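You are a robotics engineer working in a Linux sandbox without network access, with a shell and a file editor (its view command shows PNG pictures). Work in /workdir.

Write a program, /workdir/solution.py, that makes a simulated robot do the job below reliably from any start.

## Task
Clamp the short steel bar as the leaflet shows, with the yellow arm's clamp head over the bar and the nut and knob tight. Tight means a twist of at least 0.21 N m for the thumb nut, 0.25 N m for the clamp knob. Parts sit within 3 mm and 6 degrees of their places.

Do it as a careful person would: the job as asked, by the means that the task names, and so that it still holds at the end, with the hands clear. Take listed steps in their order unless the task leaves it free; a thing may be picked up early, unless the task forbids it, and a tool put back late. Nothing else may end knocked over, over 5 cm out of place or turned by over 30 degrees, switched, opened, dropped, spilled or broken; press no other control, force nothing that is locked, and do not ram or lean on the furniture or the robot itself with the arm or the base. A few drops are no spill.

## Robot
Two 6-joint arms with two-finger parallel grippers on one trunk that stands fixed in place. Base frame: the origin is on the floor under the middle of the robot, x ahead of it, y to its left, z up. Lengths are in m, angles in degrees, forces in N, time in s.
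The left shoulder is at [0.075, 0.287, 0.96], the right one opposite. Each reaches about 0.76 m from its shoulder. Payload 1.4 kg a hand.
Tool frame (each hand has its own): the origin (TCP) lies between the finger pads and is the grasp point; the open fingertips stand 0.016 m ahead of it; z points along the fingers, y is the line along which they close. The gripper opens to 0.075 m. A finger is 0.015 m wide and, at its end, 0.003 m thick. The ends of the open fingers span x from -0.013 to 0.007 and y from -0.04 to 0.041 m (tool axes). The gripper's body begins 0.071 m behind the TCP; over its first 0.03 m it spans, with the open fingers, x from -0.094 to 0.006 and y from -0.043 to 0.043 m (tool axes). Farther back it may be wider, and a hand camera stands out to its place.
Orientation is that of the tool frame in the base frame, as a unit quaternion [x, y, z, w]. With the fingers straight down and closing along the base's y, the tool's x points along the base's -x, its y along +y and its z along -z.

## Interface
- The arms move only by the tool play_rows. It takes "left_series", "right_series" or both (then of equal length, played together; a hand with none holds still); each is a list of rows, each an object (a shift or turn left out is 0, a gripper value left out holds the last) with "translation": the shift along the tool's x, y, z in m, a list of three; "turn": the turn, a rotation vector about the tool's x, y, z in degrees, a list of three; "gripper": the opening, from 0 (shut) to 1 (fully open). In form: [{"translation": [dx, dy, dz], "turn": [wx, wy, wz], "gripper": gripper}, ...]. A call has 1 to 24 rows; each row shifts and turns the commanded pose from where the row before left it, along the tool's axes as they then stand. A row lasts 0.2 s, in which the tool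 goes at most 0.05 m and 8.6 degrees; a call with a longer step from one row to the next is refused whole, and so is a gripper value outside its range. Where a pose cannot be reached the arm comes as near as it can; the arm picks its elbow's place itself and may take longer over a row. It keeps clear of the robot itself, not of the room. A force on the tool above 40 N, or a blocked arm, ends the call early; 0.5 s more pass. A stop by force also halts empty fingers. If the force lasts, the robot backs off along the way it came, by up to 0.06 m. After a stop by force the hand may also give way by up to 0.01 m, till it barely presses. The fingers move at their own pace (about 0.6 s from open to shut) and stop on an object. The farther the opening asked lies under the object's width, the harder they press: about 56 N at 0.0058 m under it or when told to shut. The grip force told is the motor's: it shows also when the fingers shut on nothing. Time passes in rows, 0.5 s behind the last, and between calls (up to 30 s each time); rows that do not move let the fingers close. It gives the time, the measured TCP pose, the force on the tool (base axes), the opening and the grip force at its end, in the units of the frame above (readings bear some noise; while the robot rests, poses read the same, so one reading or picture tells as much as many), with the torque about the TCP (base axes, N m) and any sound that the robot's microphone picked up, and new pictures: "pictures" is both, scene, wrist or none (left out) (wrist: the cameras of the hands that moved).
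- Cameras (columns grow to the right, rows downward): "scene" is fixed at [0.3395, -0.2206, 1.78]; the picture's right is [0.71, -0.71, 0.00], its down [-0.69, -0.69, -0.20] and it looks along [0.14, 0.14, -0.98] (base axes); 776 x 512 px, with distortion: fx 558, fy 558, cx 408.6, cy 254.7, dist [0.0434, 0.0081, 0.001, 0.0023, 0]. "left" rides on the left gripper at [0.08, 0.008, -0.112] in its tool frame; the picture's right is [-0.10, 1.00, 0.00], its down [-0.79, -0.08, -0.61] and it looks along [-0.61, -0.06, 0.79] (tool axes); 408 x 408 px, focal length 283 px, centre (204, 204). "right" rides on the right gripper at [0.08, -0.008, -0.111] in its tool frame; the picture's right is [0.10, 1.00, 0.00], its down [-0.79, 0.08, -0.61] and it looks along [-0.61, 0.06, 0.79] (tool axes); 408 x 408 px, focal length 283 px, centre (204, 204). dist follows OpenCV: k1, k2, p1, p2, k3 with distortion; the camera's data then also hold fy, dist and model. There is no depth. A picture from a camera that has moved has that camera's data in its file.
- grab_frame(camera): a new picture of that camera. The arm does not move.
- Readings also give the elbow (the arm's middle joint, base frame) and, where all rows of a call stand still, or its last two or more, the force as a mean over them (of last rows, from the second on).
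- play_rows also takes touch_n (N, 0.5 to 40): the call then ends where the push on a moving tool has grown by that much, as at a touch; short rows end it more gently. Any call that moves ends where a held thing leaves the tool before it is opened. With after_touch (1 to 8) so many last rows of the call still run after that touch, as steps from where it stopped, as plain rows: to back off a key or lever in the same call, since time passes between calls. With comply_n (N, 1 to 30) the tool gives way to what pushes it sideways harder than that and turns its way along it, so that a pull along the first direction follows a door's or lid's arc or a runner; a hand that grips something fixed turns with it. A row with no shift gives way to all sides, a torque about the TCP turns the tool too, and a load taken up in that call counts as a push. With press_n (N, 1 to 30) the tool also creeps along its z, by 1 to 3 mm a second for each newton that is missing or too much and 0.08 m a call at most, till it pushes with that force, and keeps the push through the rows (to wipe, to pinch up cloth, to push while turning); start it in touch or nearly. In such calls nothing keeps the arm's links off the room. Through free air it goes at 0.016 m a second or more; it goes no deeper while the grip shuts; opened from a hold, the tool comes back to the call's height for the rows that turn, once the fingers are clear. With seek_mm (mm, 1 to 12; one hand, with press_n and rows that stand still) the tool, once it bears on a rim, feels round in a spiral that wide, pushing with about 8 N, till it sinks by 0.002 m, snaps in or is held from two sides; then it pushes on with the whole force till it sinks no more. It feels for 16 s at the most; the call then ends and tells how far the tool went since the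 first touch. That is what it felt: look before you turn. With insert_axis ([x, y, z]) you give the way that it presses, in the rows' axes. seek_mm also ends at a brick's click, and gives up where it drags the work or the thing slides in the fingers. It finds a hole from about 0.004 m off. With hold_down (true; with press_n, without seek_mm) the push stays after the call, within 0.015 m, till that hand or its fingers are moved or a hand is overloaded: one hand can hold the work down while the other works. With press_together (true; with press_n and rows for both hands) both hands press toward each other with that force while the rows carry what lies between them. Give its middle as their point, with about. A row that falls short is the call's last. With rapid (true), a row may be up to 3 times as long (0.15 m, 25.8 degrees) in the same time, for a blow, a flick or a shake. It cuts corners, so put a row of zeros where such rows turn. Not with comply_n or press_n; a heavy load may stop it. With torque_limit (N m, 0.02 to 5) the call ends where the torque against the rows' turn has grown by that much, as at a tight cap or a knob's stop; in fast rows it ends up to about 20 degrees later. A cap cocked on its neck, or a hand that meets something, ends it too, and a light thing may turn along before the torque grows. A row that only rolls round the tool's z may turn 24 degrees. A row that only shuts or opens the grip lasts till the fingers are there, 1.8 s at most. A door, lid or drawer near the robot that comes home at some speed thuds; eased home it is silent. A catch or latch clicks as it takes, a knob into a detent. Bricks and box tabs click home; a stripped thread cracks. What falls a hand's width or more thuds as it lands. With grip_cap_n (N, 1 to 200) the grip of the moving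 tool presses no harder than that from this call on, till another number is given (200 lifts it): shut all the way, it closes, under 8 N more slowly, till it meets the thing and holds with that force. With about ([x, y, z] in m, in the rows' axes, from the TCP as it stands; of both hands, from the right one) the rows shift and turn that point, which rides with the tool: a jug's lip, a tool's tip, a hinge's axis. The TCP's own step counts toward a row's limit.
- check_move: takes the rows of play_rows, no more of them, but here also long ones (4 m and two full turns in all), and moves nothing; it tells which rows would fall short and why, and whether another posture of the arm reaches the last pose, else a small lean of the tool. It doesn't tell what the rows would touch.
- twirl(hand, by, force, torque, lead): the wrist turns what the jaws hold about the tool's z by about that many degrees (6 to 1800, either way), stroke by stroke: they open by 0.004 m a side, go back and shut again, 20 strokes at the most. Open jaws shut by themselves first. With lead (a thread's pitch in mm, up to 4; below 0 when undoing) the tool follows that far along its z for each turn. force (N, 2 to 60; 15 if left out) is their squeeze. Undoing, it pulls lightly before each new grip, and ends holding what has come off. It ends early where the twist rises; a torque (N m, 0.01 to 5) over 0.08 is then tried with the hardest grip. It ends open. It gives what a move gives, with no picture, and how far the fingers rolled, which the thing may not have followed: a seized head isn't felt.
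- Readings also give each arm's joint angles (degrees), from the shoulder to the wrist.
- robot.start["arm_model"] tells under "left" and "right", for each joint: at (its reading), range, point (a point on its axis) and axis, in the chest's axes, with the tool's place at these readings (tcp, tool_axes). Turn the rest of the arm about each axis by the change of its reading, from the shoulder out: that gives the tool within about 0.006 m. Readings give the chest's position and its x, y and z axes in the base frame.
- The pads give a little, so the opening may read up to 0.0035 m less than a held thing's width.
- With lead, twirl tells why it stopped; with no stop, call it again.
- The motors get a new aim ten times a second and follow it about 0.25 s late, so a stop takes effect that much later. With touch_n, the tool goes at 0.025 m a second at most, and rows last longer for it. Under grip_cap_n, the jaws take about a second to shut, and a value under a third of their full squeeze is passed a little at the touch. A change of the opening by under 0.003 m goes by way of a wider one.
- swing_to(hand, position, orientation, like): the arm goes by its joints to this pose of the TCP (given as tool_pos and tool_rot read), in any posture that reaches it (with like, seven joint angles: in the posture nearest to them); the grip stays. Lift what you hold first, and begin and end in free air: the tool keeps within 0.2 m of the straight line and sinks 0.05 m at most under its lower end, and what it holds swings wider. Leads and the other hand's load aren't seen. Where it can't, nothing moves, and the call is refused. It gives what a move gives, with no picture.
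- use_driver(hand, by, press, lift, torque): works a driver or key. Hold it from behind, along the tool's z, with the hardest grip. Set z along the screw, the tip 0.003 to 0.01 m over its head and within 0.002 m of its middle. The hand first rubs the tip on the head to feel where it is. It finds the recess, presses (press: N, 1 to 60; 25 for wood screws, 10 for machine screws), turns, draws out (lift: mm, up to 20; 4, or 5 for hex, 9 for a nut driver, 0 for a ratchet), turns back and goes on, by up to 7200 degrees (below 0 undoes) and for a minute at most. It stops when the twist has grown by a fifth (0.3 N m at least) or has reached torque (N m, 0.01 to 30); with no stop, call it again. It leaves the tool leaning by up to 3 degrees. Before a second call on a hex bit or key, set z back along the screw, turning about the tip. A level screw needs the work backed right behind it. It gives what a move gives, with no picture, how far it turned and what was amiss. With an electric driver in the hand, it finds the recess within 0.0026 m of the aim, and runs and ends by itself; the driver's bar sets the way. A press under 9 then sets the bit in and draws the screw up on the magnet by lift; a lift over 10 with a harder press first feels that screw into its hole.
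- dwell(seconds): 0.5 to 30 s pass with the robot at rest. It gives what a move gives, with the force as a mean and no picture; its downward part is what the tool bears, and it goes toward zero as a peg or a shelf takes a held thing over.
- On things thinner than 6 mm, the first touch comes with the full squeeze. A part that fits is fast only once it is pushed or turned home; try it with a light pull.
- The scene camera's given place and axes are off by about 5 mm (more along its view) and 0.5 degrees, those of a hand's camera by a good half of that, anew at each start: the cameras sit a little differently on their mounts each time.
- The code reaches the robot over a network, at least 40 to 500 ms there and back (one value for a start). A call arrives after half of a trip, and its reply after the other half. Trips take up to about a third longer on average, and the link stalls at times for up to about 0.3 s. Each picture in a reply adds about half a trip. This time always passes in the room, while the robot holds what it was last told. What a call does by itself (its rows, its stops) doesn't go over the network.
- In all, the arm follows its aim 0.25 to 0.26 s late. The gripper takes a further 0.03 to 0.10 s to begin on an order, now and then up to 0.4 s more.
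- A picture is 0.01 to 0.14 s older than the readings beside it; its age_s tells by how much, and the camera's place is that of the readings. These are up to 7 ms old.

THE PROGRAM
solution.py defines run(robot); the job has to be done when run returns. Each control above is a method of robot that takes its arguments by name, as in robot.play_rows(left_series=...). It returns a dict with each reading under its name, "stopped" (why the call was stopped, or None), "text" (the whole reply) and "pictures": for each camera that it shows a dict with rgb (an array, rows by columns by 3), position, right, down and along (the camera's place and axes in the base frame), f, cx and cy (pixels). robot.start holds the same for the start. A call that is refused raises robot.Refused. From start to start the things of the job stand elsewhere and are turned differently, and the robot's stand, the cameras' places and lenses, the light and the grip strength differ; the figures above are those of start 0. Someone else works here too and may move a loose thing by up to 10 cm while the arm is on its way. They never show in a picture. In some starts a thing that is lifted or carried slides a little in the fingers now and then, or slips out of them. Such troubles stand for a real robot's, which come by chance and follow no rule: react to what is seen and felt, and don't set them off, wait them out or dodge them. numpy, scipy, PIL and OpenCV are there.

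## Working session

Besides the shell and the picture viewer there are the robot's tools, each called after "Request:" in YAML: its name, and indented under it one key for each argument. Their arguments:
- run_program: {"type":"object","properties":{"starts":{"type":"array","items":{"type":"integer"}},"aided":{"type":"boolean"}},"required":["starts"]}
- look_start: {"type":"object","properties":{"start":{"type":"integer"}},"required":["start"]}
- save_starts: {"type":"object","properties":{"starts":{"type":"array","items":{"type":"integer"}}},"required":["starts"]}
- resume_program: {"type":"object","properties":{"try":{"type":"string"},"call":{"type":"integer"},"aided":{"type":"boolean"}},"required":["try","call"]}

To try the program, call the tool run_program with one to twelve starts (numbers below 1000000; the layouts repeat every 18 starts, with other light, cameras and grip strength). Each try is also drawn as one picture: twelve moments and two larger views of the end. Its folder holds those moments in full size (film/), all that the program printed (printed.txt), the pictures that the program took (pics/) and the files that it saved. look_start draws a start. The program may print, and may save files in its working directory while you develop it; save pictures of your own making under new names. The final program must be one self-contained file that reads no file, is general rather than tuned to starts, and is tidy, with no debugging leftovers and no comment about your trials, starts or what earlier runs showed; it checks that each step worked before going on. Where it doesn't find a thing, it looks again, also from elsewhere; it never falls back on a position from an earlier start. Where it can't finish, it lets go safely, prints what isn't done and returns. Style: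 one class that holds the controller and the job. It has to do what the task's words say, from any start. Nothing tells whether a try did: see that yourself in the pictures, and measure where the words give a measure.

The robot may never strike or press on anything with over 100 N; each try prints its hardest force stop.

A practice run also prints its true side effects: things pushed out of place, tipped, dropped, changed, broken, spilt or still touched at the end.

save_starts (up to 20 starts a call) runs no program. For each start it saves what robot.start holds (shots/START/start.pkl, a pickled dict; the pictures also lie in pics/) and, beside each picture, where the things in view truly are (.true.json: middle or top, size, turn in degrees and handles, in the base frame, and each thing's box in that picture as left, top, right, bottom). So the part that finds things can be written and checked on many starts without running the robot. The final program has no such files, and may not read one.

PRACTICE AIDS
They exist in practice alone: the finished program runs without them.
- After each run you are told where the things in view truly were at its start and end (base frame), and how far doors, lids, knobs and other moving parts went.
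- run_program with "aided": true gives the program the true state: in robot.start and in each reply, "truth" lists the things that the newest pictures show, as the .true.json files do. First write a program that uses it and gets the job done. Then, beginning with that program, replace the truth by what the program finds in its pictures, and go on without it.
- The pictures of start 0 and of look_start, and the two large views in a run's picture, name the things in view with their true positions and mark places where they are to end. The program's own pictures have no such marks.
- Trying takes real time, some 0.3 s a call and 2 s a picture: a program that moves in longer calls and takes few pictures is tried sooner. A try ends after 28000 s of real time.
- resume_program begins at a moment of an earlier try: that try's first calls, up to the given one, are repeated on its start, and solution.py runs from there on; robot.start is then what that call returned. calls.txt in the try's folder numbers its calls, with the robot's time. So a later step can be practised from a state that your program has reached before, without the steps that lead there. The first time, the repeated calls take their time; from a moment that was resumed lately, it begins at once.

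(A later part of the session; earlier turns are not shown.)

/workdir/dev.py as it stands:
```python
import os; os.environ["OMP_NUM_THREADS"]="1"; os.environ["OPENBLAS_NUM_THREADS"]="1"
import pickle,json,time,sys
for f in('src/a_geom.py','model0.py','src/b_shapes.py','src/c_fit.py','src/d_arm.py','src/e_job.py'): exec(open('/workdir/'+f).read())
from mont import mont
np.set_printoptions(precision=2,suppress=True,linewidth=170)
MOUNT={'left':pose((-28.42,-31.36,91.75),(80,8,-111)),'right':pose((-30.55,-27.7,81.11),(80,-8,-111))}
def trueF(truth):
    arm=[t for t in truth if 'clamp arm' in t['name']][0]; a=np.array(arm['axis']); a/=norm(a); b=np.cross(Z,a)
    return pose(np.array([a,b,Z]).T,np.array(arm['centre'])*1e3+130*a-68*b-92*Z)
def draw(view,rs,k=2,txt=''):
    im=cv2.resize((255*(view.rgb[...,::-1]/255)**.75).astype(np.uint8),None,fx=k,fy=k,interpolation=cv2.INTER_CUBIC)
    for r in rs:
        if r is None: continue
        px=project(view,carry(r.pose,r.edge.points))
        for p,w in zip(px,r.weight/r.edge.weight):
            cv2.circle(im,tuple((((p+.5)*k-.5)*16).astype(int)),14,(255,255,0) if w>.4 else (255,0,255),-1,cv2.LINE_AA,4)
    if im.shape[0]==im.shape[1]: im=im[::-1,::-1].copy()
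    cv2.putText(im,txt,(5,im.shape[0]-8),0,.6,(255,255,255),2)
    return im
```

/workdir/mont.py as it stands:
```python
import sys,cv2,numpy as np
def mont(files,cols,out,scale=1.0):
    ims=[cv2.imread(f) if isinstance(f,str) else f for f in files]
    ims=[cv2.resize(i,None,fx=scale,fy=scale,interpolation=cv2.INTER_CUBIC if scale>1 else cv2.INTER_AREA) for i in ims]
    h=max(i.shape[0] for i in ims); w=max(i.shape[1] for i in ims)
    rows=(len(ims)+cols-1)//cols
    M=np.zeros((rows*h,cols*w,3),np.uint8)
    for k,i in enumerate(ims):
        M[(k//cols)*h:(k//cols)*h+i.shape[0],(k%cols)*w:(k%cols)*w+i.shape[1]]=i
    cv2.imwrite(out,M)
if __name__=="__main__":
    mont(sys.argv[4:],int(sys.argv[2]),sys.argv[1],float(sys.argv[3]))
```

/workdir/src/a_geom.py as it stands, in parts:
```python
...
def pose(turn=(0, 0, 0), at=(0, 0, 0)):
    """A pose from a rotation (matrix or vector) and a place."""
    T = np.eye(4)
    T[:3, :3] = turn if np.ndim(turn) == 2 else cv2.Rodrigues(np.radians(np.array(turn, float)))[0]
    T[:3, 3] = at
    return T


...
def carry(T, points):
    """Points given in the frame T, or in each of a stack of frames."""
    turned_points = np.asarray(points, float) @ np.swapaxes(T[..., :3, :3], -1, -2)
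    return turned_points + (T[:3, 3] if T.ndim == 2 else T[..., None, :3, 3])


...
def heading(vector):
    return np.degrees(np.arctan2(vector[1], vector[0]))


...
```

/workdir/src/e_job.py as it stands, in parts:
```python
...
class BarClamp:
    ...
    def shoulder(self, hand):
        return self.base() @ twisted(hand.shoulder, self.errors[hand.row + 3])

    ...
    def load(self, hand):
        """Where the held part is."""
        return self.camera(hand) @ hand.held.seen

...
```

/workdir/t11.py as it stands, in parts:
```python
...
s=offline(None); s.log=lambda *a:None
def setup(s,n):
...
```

```bash
cd /workdir && cat harness.py cfg.py solution.py o sm m tq; cat t11.py
```

```text
"""Development wrapper: logs, overlay pictures, checkpoints.  cfg.py says what to do."""
from dev import *
import functools, traceback
class Proxy:
    def __init__(s, robot, log): s.r=robot; s.start=robot.start; s.Refused=robot.Refused; s.n=0; s.log=log
    def __getattr__(s,k):
        f=getattr(s.r,k)
        def g(**kw):
            try: r=f(**kw)
            except s.Refused as e: s.log(f'REFUSED {k} {e}'); raise
            s.n+=1; s.truth=r.get('truth'); r['_call']=k; r['_kw']=kw; return r
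        return g
def fmt(x):
    if isinstance(x,np.ndarray):
        if x.shape==(4,4): return '<%.1f %.1f %.1f y%.0f t%.0f>'%(*x[:3,3],heading(x[:3,0]),np.degrees(np.arccos(min(1,abs(x[2,2])))))
        return str(x.round(1)) if x.size<9 else '[..]'
    if isinstance(x,Record):
        if hasattr(x,'name'): return x.name
        if hasattr(x,'direct'): return f'move({x.hand.name} lean{x.grip.lean} w{x.grip.width} cost{x.cost:.1f} to{fmt(x.target)} {"direct" if x.direct else "relay"})'
        if hasattr(x,'share'): return 'fit(%.2f %.0f)'%(x.share,getattr(x,'matched',0))
        return 'rec'
    if isinstance(x,float): return '%.2f'%x
    if isinstance(x,(list,tuple)): return '['+','.join(fmt(i) for i in x[:4])+']'
    if callable(x): return 'fn'
    return str(x)
NAMES={'steel bar':'short steel bar','ram':'small ram'}
QUIET={'take','told_tool','shoulder','misreading','tool','mount','camera','angles','sensitivity','learn','bodies','own_bodies','surroundings','view','masks','sight','leeway','levelled','coverage','try_pose','floor','headings','obstacles','gaps','costs','grasps','play','glide','line','new_hand','part','spot','jaws','slide','load','holding','carried','ways','rest_height','guesses','other','observe','lead','coax','check_grip','lose','base','hops','sits','scrub','move_part','let_go','bring','release','gauge','height','swing'}
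class Dev(BarClamp):
    def __init__(s,robot,verbose=1):
        s.f=open('out.txt','w',buffering=1); s.g=open('replies.txt','w',buffering=1); s.depth=0; s.F=None; s.truth={}; s.verbose=verbose; s.base_n=0; s.t0=time.process_time()
        os.makedirs('dbg',exist_ok=True); os.makedirs('ck',exist_ok=True)
        super().__init__(Proxy(robot,s.log))
    def log(s,*a): print(' '*s.depth+' '.join(fmt(x) for x in a),file=s.f)
    def n(s): return s.robot.n+s.base_n
    def overlay(s,h):
        v=h.view; k=2
        im=cv2.resize((255*(v.rgb[...,::-1]/255)**.75).astype(np.uint8),None,fx=k,fy=k,interpolation=cv2.INTER_CUBIC)
        bs=s.surroundings(h); up=s.camera(h)[2,:3]
        for i,(so,T) in enumerate(bs):
            if not len(so) or so[0].colour=='hand': continue
            try: e=outline(v,so,T,bs[:i]+bs[i+1:],up)
            except Exception: continue
            for p in project(v,carry(T,e.points)): cv2.circle(im,tuple((((p+.5)*k-.5)*16).astype(int)),12,(255,255,0),-1,cv2.LINE_AA,4)
        im=im[::-1,::-1].copy(); cv2.putText(im,f'{s.n()} {h.name}',(5,20),0,.7,(255,255,255),2)
        cv2.imwrite(f'dbg/{s.n():04d}{h.name[0]}.jpg',im)
        s.save(f'v{s.n():04d}{h.name[0]}',h)
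    def take(s,r):
        if hasattr(s,'parts'):
            s.n_=s.robot.n; s.robot.n-=1
            for h in s.hands:
                if h.view is not None: s.overlay(h)
            s.robot.n=s.n_
        super().take(r)
        tr=s.robot.truth if s.robot.n else r.get('truth')
        if tr:
            th=tr['things'] if isinstance(tr,dict) else tr
            if s.F is None and any('clamp arm' in t['name'] and t['now']==0 for t in th): s.F=trueF(th)
            s.truth=th
        if '_call' in r and not r.get('_seen'):
            r['_seen']=True; print('#',s.n(),r['_call'],json.dumps(r['_kw'],default=str)[:3000],'\n',r['text'],file=s.g)
            extra=[l for l in r['text'].split('\n') if 'joints allow' not in l and 'head pan' not in l and 'stops so far' not in l and not l.startswith(('clock','left_','right_','chest')) and l.strip() and 'picture' not in l.lower()]
            kw={k:v for k,v in r['_kw'].items() if k not in('left_series','right_series','pictures','position','orientation','hand','camera')}
            if r['stopped'] or kw or s.verbose>=2 or r['_call'] not in ('play_rows','grab_frame'):
                hn=r['_kw'].get('hand') or r['_kw'].get('camera') or ('left' if 'left_series' in r['_kw'] else 'right'); h=s.hands[hn=='right']
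                s.log(f'#{s.n()} {r["_call"]}',kw or '',s.tool(h),'F',np.array(r[hn+'_wrist_force']),'w%.1f'%h.opening,r['stopped'] or '',' | '.join(extra)[:300])
            elif extra: s.log(f'#{s.n()}',' | '.join(extra)[:200])
        return r
    def true_error(s,part,T):
        """estimate minus truth"""
        if s.F is None: return ''
        c=carry(T,part.kind.middle); ts=[t for t in s.truth if t['name']==NAMES.get(part.name,part.name)]
        if not ts: return ''
        t=min(ts,key=lambda t:norm(carry(inv(s.F),np.array(t['centre'])*1e3)-c)); tc=carry(inv(s.F),np.array(t['centre'])*1e3)
        return 'true %s y%.0f t%d err %s'%(tc.round(1),wrapped(t['yaw']-heading(s.F[:3,0])),t['tilt'],(c-tc).round(1))
    def accept(s,h,p,f):
        super().accept(h,p,f); s.log('=',p,p.pose,'sh%.2f cov%.2f sc%.2f'%(f.share,f.cover.share,getattr(f,'score',0)),s.true_error(p,p.pose))
    def play(s,h,path,*a,**k):
        q=h.angles; r=super().play(h,path,*a,**k)
        if s.verbose==1.5: s.log(f'#{s.n()}',s.tool(h)[:3,3],'aim-q',str((path[-1]-h.angles).round(2)),'dq',str((h.angles-q).round(2)),'F',np.array(s.reply[h.name+'_wrist_force']))
        return r
    def learn(s,h,f,where,*a):
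        t=s.tool(h); super().learn(h,f,where,*a)
        if not a: s.log('fix',f,'tool moved',s.tool(h)[:3,3]-t[:3,3])
    def sight_load(s,h,*a,**k):
        r=super().sight_load(h,*a,**k); T=s.camera(h)@h.held.seen
        s.log('load',T,'inhand',twist_between(inv(h.held.grip.tool),s.mount(h)@h.held.seen),'w%.1f'%h.opening,s.true_error(h.held.part,T)); return r
    def gauge(s,h,solids,where,axis):
        r=super().gauge(h,solids,where,axis); t=''
        if solids is CARRIAGE: t=[round(x['now']*1e3-130,2) for x in s.truth if 'clamp arm' in x['name']]
        else: t=s.true_error([p for p in s.parts if p.kind.solids is solids][0],r)
        s.log(f'gauge @{s.n()}',where[:3,3],'->',r[:3,3],'MISSED' if r is where else '',t); return r
    def sits(s,h,p,goal):
        r=super().sits(h,p,goal); m=pose(at=p.kind.middle); f=s.sight(h,p.kind.solids,goal,spread(3,2,m),3)
        s.log(f'sits {r} @{s.n()}',f,f and twist_between(goal@m,s.camera(h)@f.pose@m),s.true_error(p,goal)); return r
    def scrub(s,h,goal,depth,*a):
        n=s.n(); r=super().scrub(h,goal,depth,*a); s.log(f'scrub {r} {s.n()-n} steps @{s.n()} depth {depth:.1f}',(s.load(h)-goal)[:3,3]); return r
    def save(s,name,viewer=None):
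        def hand(h):
            d=dict(vars(h))
            d['view']=None if h is not viewer else Record(**{k:(v.astype(np.float16) if k=='rgb' else v) for k,v in vars(h.view).items() if k!='masks'})
            if h.held: d['held']=dict(vars(h.held),part=[p is h.held.part for p in s.parts].index(True))
            return d
        d={k:v for k,v in vars(s).items() if k not in('f','g','robot','hands','parts','reply','depth','verbose','t0','frame')}
        d.update(base_n=s.n(),_hands=[hand(h) for h in s.hands],_parts=[{k:v for k,v in vars(p).items() if k!='kind'} for p in s.parts],_frame=len(s.frame))
        pickle.dump(d,open(f'ck/{name}.pkl','wb'))
    def restore(s,path):
        d=pickle.load(open(path,'rb'))
        for p,q in zip(s.parts,d.pop('_parts')): vars(p).update(q)
        for h,q in zip(s.hands,d.pop('_hands')):
            vars(h).update(q)
            if h.view is not None: h.view.rgb=h.view.rgb.astype(np.float32)
            if h.held: h.held=Record(**dict(q['held'],part=s.parts[q['held']['part']]))
        n=d.pop("_frame"); d.pop("base",0); vars(s).update(d)
        s.frame=[] if not n else FIXTURE if s.carriage is not None else FIXTURE+carriage_solids(s.station)
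    def mark(s,name):
        s.save(name); s.log(f'=== CHECKPOINT {name} call {s.n()} clock {s.reply["clock"]} cpu {time.process_time()-s.t0:.0f}')
def wrap(name,f):
    @functools.wraps(f)
    def g(s,*a,**k):
        s.log(f'>{name}',*a,*[f'{x}={fmt(y)}' for x,y in k.items()],f'@{s.n()}') if name not in BRIEF else None
        s.depth+=1; t=time.process_time()
        try: r=f(s,*a,**k)
        finally: s.depth-=1
        t=time.process_time()-t
        if name in BRIEF:
            if name=='settle': s.log(f'settle {r} @{s.n()}',s.tool(a[0])[:3,3]-a[1][:3,3])
            elif name=='travel': s.log(f'travel @{s.n()}',a[0],a[1],r)
            elif r is False or t>3: s.log(name,*a[1:2],r,f'@{s.n()} {t:.1f}s')
        elif r is not None or t>3: s.log(f'<{name}',r,f'{t:.1f}s')
        return r
    return g
BRIEF={'settle','travel','accept','sight_fixture','sight_fingers','track','sight_load','scan','anchor','park'}
for name,f in vars(BarClamp).items():
    if callable(f) and not isinstance(f,staticmethod) and not name.startswith('_') and name not in QUIET: setattr(Dev,name,wrap(name,getattr(Dev,name)))
def offline(path):
    class R: start=pickle.load(open('/workdir/shots/0/start.pkl','rb')); Refused=Exception
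    cwd=os.getcwd(); os.makedirs('/tmp/off',exist_ok=True); os.chdir('/tmp/off'); s=Dev(R()); os.chdir(cwd); s.f=sys.stdout
    if path: s.restore(path)
    return s
def run(robot):
    g=dict(globals()); exec(open('/workdir/cfg.py').read(),g)
    start=robot.start
    if g.get('RESUME'):
        class R:
            start=pickle.load(open('/workdir/shots/0/start.pkl','rb')); Refused=robot.Refused
            def __getattr__(s,k): return getattr(robot,k)
        s=Dev(R(),g.get('VERBOSE',1)); s.restore(g['RESUME']); s.reply=start
    else: s=Dev(robot,g.get('VERBOSE',1))
    try: g['job'](s)
    except Exception: s.log(traceback.format_exc()); print(traceback.format_exc().strip().split("\n")[-1][:200])
    for h in s.hands:
        if h.view is not None: s.overlay(h)
    s.mark('end')
START=int(os.getcwd().split('start')[-1])
def job(s):
    P=s.part
    s.find_fixture()
    for part,y in zip(s.parts[:2],(38,-38)):
        s.install(part,shift(0,y,12),s.insert,[4.5]); s.mark(f'block{y}')
    if START in (1,7,8):
        s.install(P('end stop'),shift(0,-94,12),s.insert,[35,14]); s.mark('stop')
        s.screw_on(P('thumb nut'),shift(0,STUD,45.4),38.3); s.mark('nut')
    s.install(P('steel bar'),shift(0,-1.5,30.4),s.lay_bar); s.mark('bar')
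    s.slide_arm(); s.mark('arm')
    s.install(P('index pin'),shift(s.station,115,86.2),s.insert,[30,17.8]); s.mark('pin')
    s.install(P('ram'),shift(s.station,0,55.4),s.insert,[61.4],7); s.mark('ram')
    s.screw_on(P('clamp knob'),shift(s.station,0,115.2),107); s.mark('knob')
import sys; sys.path.insert(0,'/workdir')
from harness import run
#!/bin/bash
# o [pattern] : latest run's log from the first line that matches
d=${D:-$(ls -d /workdir/runs/* | tail -1)}; echo $d
awk -v p="${1:-.}" 'f||$0~p{f=1;print}' $d/out.txt | cut -c1-${W:-220} | head -${2:-80}
#!/bin/bash
# sm n : summary of the last n runs
for d in $(ls -d /workdir/runs/* | tail -${1:-1}); do echo "== $d"; grep -E "${P:-CHECKPOINT|stopped|out of reach|Error|Trouble|Dropped|REFUSED|<plan|pick False|track .* False}" $d/out.txt | sed 's/=== CHECKPOINT/CK/; s/^ *//' | cut -c1-${W:-130}; done
#!/bin/bash
# m cols scale names... : montage of the latest run's overlays
d=${D:-$(ls -d /workdir/runs/* | tail -1)}; c=$1; s=$2; shift; shift; f=""
for n in "$@"; do f="$f $(ls $d/dbg/$(printf %04d $n)*.jpg)"; done
python3 /workdir/mont.py /workdir/v/a.png $c $s $f
#!/bin/bash
# tq run from to : force/moment of calls
python3 - "$@" <<'PY'
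import re,sys,json
d,a,b=sys.argv[1],int(sys.argv[2]),int(sys.argv[3])
for t in ('\n'+open(f'/workdir/runs/{d}/replies.txt').read()).split('\n# ')[1:]:
    n=int(t.split()[0])
    if a<=n<=b:
        head=t.split('\n')[0]; h='left' if 'left' in head[:60] else 'right'
        g=lambda k:(re.search(h+k+r': (.*)',t) or [0,'-'])[1].replace(' ','')
        opt=re.sub(r'"pictures": "\w+"','',head[head.rfind('}]')+2:])[:40] if len(head)<2990 else '..'
        st=' '.join(l for l in t.split('\n')[1:] if l.strip() and not l.strip().startswith(('clock','left','right','chest','head')) and 'picture' not in l.lower())[:110]
        print(n,head.split()[1][:5],head.count('turn'),opt.strip(' ,}'),g('_tool_pos'),'F',g('_wrist_force'),'M',g('_moment'),g('_width'),'q',g('_joint angles') if len(sys.argv)>4 else '',st)
PY
from harness import *
import glob
s=offline(None); s.log=lambda *a:None
def setup(s,n):
    th=json.load(open(f'shots/{n}/pics/000_scene.true.json')); th=th['things'] if isinstance(th,dict) else th
    for c in('left','right'):
        o=json.load(open(f'shots/{n}/pics/000_{c}.true.json')); o=o['things'] if isinstance(o,dict) else o
        th+=[t for t in o if t['centre'] not in [u['centre'] for u in th]]
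    if not any('clamp arm' in t['name'] for t in th): th.append(dict(name='clamp arm',centre=[.543,-.19,.832],axis=[0,-1.,0]))
    F=trueF(th); s.fixture=F; s.frame=FIXTURE+carriage_solids(PARKED)
    for p in s.parts: p.pose=None
    for t in th:
        for p in s.parts:
            if p.pose is None and NAMES.get(p.name,p.name)==t['name']:
                c=carry(inv(F),np.array(t['centre'])*1e3); p.pose=pose(Z*(t['yaw']-heading(F[:3,0])),(c[0],c[1],{'steel bar':7.7,'index pin':2}.get(p.name,0))); break
    s.part('holder').pose=shift(185,0,0)
    return F
if __name__=='__main__':
  for n in range(18):
    F=setup(s,n); o=f'{n:2d} '
    for p in s.parts[:-1]:
        if p.name in('steel bar',): p.pose=None; continue
        if p.pose is None: o+=f'| {p.name[:5]} ?'; continue
        d=[norm((F@p.pose)[:2,3]-h.shoulder[:2,3]) for h in s.hands]
        c=[s.grasps(h,p,p.pose,22) for h in s.hands] if 0 else None
        w,p.pose=p.pose,None
        c=[s.grasps(h,p,w,16)[0] for h in s.hands]; p.pose=None
        i=int(c[1].min()<c[0].min())
        o+=f'|{p.name.split()[-1][:4]} {"LR"[i]}{min(d):.0f} {p.kind.grips[c[i].argmin()].lean} {c[i].min():.0f}'
    print(o)
```

View /workdir/start0/pics/000_scene.png

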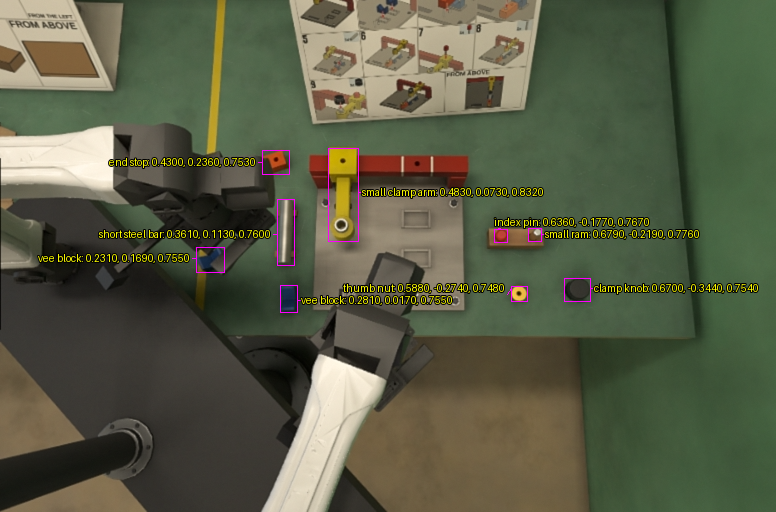

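```bash
cd /workdir && cat dev.py && ls runs | tail -8 && ls runs/032_start8 && python3 t11.py; cat runs/032_start8/printed.txt | tail -5; python3 - <<'E'
import json
th=json.load(open('/workdir/shots/0/pics/000_scene.true.json'))
print(json.dumps(th)[:3500])
E
```

```text
import os; os.environ["OMP_NUM_THREADS"]="1"; os.environ["OPENBLAS_NUM_THREADS"]="1"
import pickle,json,time,sys
for f in('src/a_geom.py','model0.py','src/b_shapes.py','src/c_fit.py','src/d_arm.py','src/e_job.py'): exec(open('/workdir/'+f).read())
from mont import mont
np.set_printoptions(precision=2,suppress=True,linewidth=170)
MOUNT={'left':pose((-28.42,-31.36,91.75),(80,8,-111)),'right':pose((-30.55,-27.7,81.11),(80,-8,-111))}
def trueF(truth):
    arm=[t for t in truth if 'clamp arm' in t['name']][0]; a=np.array(arm['axis']); a/=norm(a); b=np.cross(Z,a)
    return pose(np.array([a,b,Z]).T,np.array(arm['centre'])*1e3+130*a-68*b-92*Z)
def draw(view,rs,k=2,txt=''):
    im=cv2.resize((255*(view.rgb[...,::-1]/255)**.75).astype(np.uint8),None,fx=k,fy=k,interpolation=cv2.INTER_CUBIC)
    for r in rs:
        if r is None: continue
        px=project(view,carry(r.pose,r.edge.points))
        for p,w in zip(px,r.weight/r.edge.weight):
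            cv2.circle(im,tuple((((p+.5)*k-.5)*16).astype(int)),14,(255,255,0) if w>.4 else (255,0,255),-1,cv2.LINE_AA,4)
    if im.shape[0]==im.shape[1]: im=im[::-1,::-1].copy()
    cv2.putText(im,txt,(5,im.shape[0]-8),0,.6,(255,255,255),2)
    return im
031_start0
031_start6
031_start7
031_start8
032_start0
032_start6
032_start7
032_start8
calls.txt
ck
dbg
film
film.png
out.txt
pics
printed.txt
replies.txt
solution.py
 0 |bloc L359 0 0|bloc L215 -10 0|stop L375 10 4|nut R529 20 1|pin R589 40 2|ram R624 44 2|knob R611 40 1
 1 |bloc L272 10 1|bloc L249 -10 0|stop L157 -20 1|nut R494 20 1|pin R608 40 2|ram R637 48 2|knob L701 -40 inf
 2 |bloc L217 -10 0|bloc L247 -20 2|stop L345 20 3|nut L701 -40 inf|pin R564 30 2|ram R594 40 1|knob R482 20 0
 3 |bloc L200 -10 0|bloc L236 -10 0|stop L350 0 0|nut R587 40 1|pin L634 48 2|ram R685 60 3|knob L654 52 3
 4 |bloc L295 -10 0|bloc L230 -10 0|stop L214 10 1|nut R560 30 1|pin R564 30 2|ram R595 40 1|knob L662 -40 inf
 5 |bloc L260 -10 0|bloc L265 -20 1|stop L174 -20 1|nut R656 52 2|pin R564 30 2|ram R595 40 1|knob R451 10 0
 6 |bloc L236 -20 1|bloc L324 30 1|stop L260 20 1|nut R477 20 1|pin R564 30 2|ram R595 40 1|knob R629 44 2
 7 |bloc L260 -10 1|bloc L211 -10 1|stop L269 -10 0|nut R656 48 4|pin R564 30 2|ram R595 40 1|knob R467 10 0
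 8 |bloc L282 0 0|bloc L427 30 11|stop L219 -10 0|nut R449 10 0|pin R608 40 2|ram R637 48 2|knob R578 30 1
 9 |bloc R531 30 1|bloc R391 0 0|stop L444 10 0|nut R533 30 1|pin R450 0 1|ram R477 20 0|knob R456 10 0
10 |bloc R341 0 0|bloc L478 10 0|stop L416 0 0|nut R568 30 1|pin R450 0 1|ram R477 20 0|knob R267 -10 0
11 |bloc L301 -10 0|bloc L288 -10 0|stop L179 -20 2|nut R492 20 1|pin R564 30 2|ram R595 40 1|knob R665 52 2
12 |bloc L285 0 0|bloc L283 -20 0| end s ?|nut R594 40 1|pin R589 40 2|ram R624 44 2|knob R489 20 0
13 |bloc L299 -10 0|bloc L206 -20 6|stop L271 0 0|nut R598 40 2|pin R564 30 2|ram R595 40 1|knob L660 -40 inf
14 |bloc R368 0 0|bloc R420 10 0|stop R577 40 4|nut R558 30 1|pin R429 0 1|ram R463 20 0|knob R395 10 0
15 |bloc L277 -10 0|bloc L136 -30 2|stop L313 0 0|nut R499 20 1|pin R564 30 2|ram R595 40 1|knob R683 56 4
16 |bloc R237 -10 0|bloc R501 30 6|stop R353 0 0|nut R567 30 1|pin R418 0 0|ram R460 20 0|knob R391 10 0
17 |bloc L266 -10 1|bloc L243 -10 1|stop L193 -20 1|nut R492 20 1|pin R608 40 2|ram R637 48 2|knob R702 56 4
dev.Trouble: the clamp knob does not get tight
{"time_s": 0.0, "things": [{"name": "vee block", "centre": [0.281, 0.017, 0.755], "size": [0.045, 0.025, 0.03], "yaw": 48.0, "tilt": 0, "foot_top_z": [0.74, 0.77], "box": [280, 285, 297, 312]}, {"name": "vee block", "centre": [0.231, 0.169, 0.755], "size": [0.045, 0.025, 0.03], "yaw": -17.0, "tilt": 0, "foot_top_z": [0.74, 0.77], "box": [196, 247, 224, 272]}, {"name": "end stop", "centre": [0.43, 0.236, 0.753], "size": [0.028, 0.064, 0.026], "yaw": -115.0, "tilt": 0, "foot_top_z": [0.74, 0.766], "box": [262, 150, 289, 174]}, {"name": "short steel bar", "centre": [0.361, 0.113, 0.76], "size": [0.025, 0.12, 0.025], "yaw": -45.0, "tilt": 4, "foot_top_z": [0.747, 0.774], "box": [277, 199, 294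, 265]}, {"name": "index pin", "centre": [0.636, -0.177, 0.767], "size": [0.022, 0.022, 0.05], "yaw": -45.0, "tilt": 0, "foot_top_z": [0.742, 0.792], "box": [494, 229, 507, 242]}, {"name": "small ram", "centre": [0.679, -0.219, 0.776], "size": [0.014, 0.014, 0.072], "yaw": -45.0, "tilt": 0, "foot_top_z": [0.74, 0.812], "box": [528, 228, 541, 241]}, {"name": "thumb nut", "centre": [0.588, -0.274, 0.748], "size": [0.028, 0.028, 0.015], "yaw": -10.0, "tilt": 0, "foot_top_z": [0.74, 0.755], "box": [511, 286, 527, 301]}, {"name": "clamp knob", "centre": [0.67, -0.344, 0.754], "size": [0.04, 0.04, 0.028], "yaw": -77.0, "tilt": 0, "foot_top_z": [0.74, 0.769], "box": [564, 278, 590, 301]}, {"name": "small clamp arm", "centre": [0.483, 0.073, 0.832], "handles": [[0.474, 0.064, 0.832]], "moves": "slides", "axis": [0.71, -0.71, 0.0], "now": 0.0, "shut_open": [0.0, 0.164], "box": [328, 148, 358, 241]}]}
```

```bash
cd /workdir && cat > t16.py <<'E'
from t11 import *
for n in range(18):
    F=setup(s,n); o=f'{n:2d} F({F[0,3]:.0f},{F[1,3]:.0f},y{heading(F[:3,0]):.0f}) Rsh{carry(inv(F),s.hands[1].shoulder[:3,3]).round()[:2]} '
    for p in s.parts[:-1]:
        if p.pose is not None and p.name!='index pin' and p.name!='ram': o+=f'|{p.name.split()[-1][:4]} {p.pose[0,3]:.0f},{p.pose[1,3]:.0f}'
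    print(o)
E
python3 t16.py; python3 mont.py v/a.png 2 1 shots/1/pics/000_scene.png shots/2/pics/000_scene.png shots/4/pics/000_scene.png shots/13/pics/000_scene.png
```

```text
 0 F(527,-67,y-45) Rsh[-165. -495.] |bloc -233,-114|bloc -376,-42|stop -283,146|nut 190,-103|bar -245,10|knob 297,-95
 1 F(527,3,y-45) Rsh[-116. -544.] |bloc -378,98|bloc -293,-90|stop -395,-59|nut 122,-112|bar -245,10|knob 132,112
 2 F(491,-32,y-45) Rsh[-115. -494.] |bloc -361,54|bloc -296,-115|stop -264,139|nut 306,67|bar -244,11|knob 144,-88
 3 F(527,145,y-45) Rsh[ -15. -645.] |bloc -338,-48|bloc -241,-93|stop -323,110|nut 159,-84|bar -245,10|knob 143,76
 4 F(491,-32,y-45) Rsh[-115. -494.] |bloc -251,-132|bloc -319,-3|stop -395,89|nut 254,-73|bar -244,11|knob 125,123
 5 F(491,-32,y-45) Rsh[-115. -494.] |bloc -299,31|bloc -283,-136|stop -365,-57|nut 292,21|bar -244,11|knob 152,-131
 6 F(491,-32,y-45) Rsh[-115. -494.] |bloc -303,-67|bloc -281,125|stop -364,122|nut 131,-85|bar -244,11|knob 302,-23
 7 F(491,-32,y-45) Rsh[-115. -494.] |bloc -283,-115|bloc -332,-27|stop -310,72|nut 219,70|bar -244,11|knob 165,-121
 8 F(527,3,y-45) Rsh[-116. -544.] |bloc -258,-112|bloc -245,189|stop -409,56|nut 125,-165|bar -245,10|knob 258,-104
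 9 F(475,-320,y-90) Rsh[ -20. -415.] |bloc -293,40|bloc -241,-92|stop -428,-15|nut 186,77|bar -244,10|knob 294,-84
10 F(475,-320,y-90) Rsh[ -20. -415.] |bloc -235,-150|bloc -329,-35|stop -329,-118|nut 230,95|bar -244,10|knob 56,-159
11 F(491,-32,y-45) Rsh[-115. -494.] |bloc -241,-108|bloc -321,117|stop -361,-58|nut 131,-68|bar -244,11|knob 277,43
12 F(527,-67,y-45) Rsh[-165. -495.] |bloc -350,84|bloc -312,-127|nut 274,-95|bar -245,10|knob 133,-107
13 F(491,-32,y-45) Rsh[-115. -494.] |bloc -245,-122|bloc -336,-102|stop -310,76|nut 296,-60|bar -244,11|knob 120,122
14 F(425,-370,y-90) Rsh[ -70. -365.] |bloc -342,-117|bloc -317,-25|stop -310,160|nut 231,105|bar -244,10|knob 239,-119
15 F(491,-32,y-45) Rsh[-115. -494.] |bloc -263,-95|bloc -413,-20|stop -291,120|nut 192,-101|bar -244,11|knob 163,130
16 F(375,-420,y-90) Rsh[-120. -315.] |bloc -265,-128|bloc -297,154|stop -354,-51|nut 255,110|bar -244,10|knob 218,-118
17 F(527,3,y-45) Rsh[-116. -544.] |bloc -414,115|bloc -298,-112|stop -363,-43|nut 165,-141|bar -245,10|knob 192,87
```

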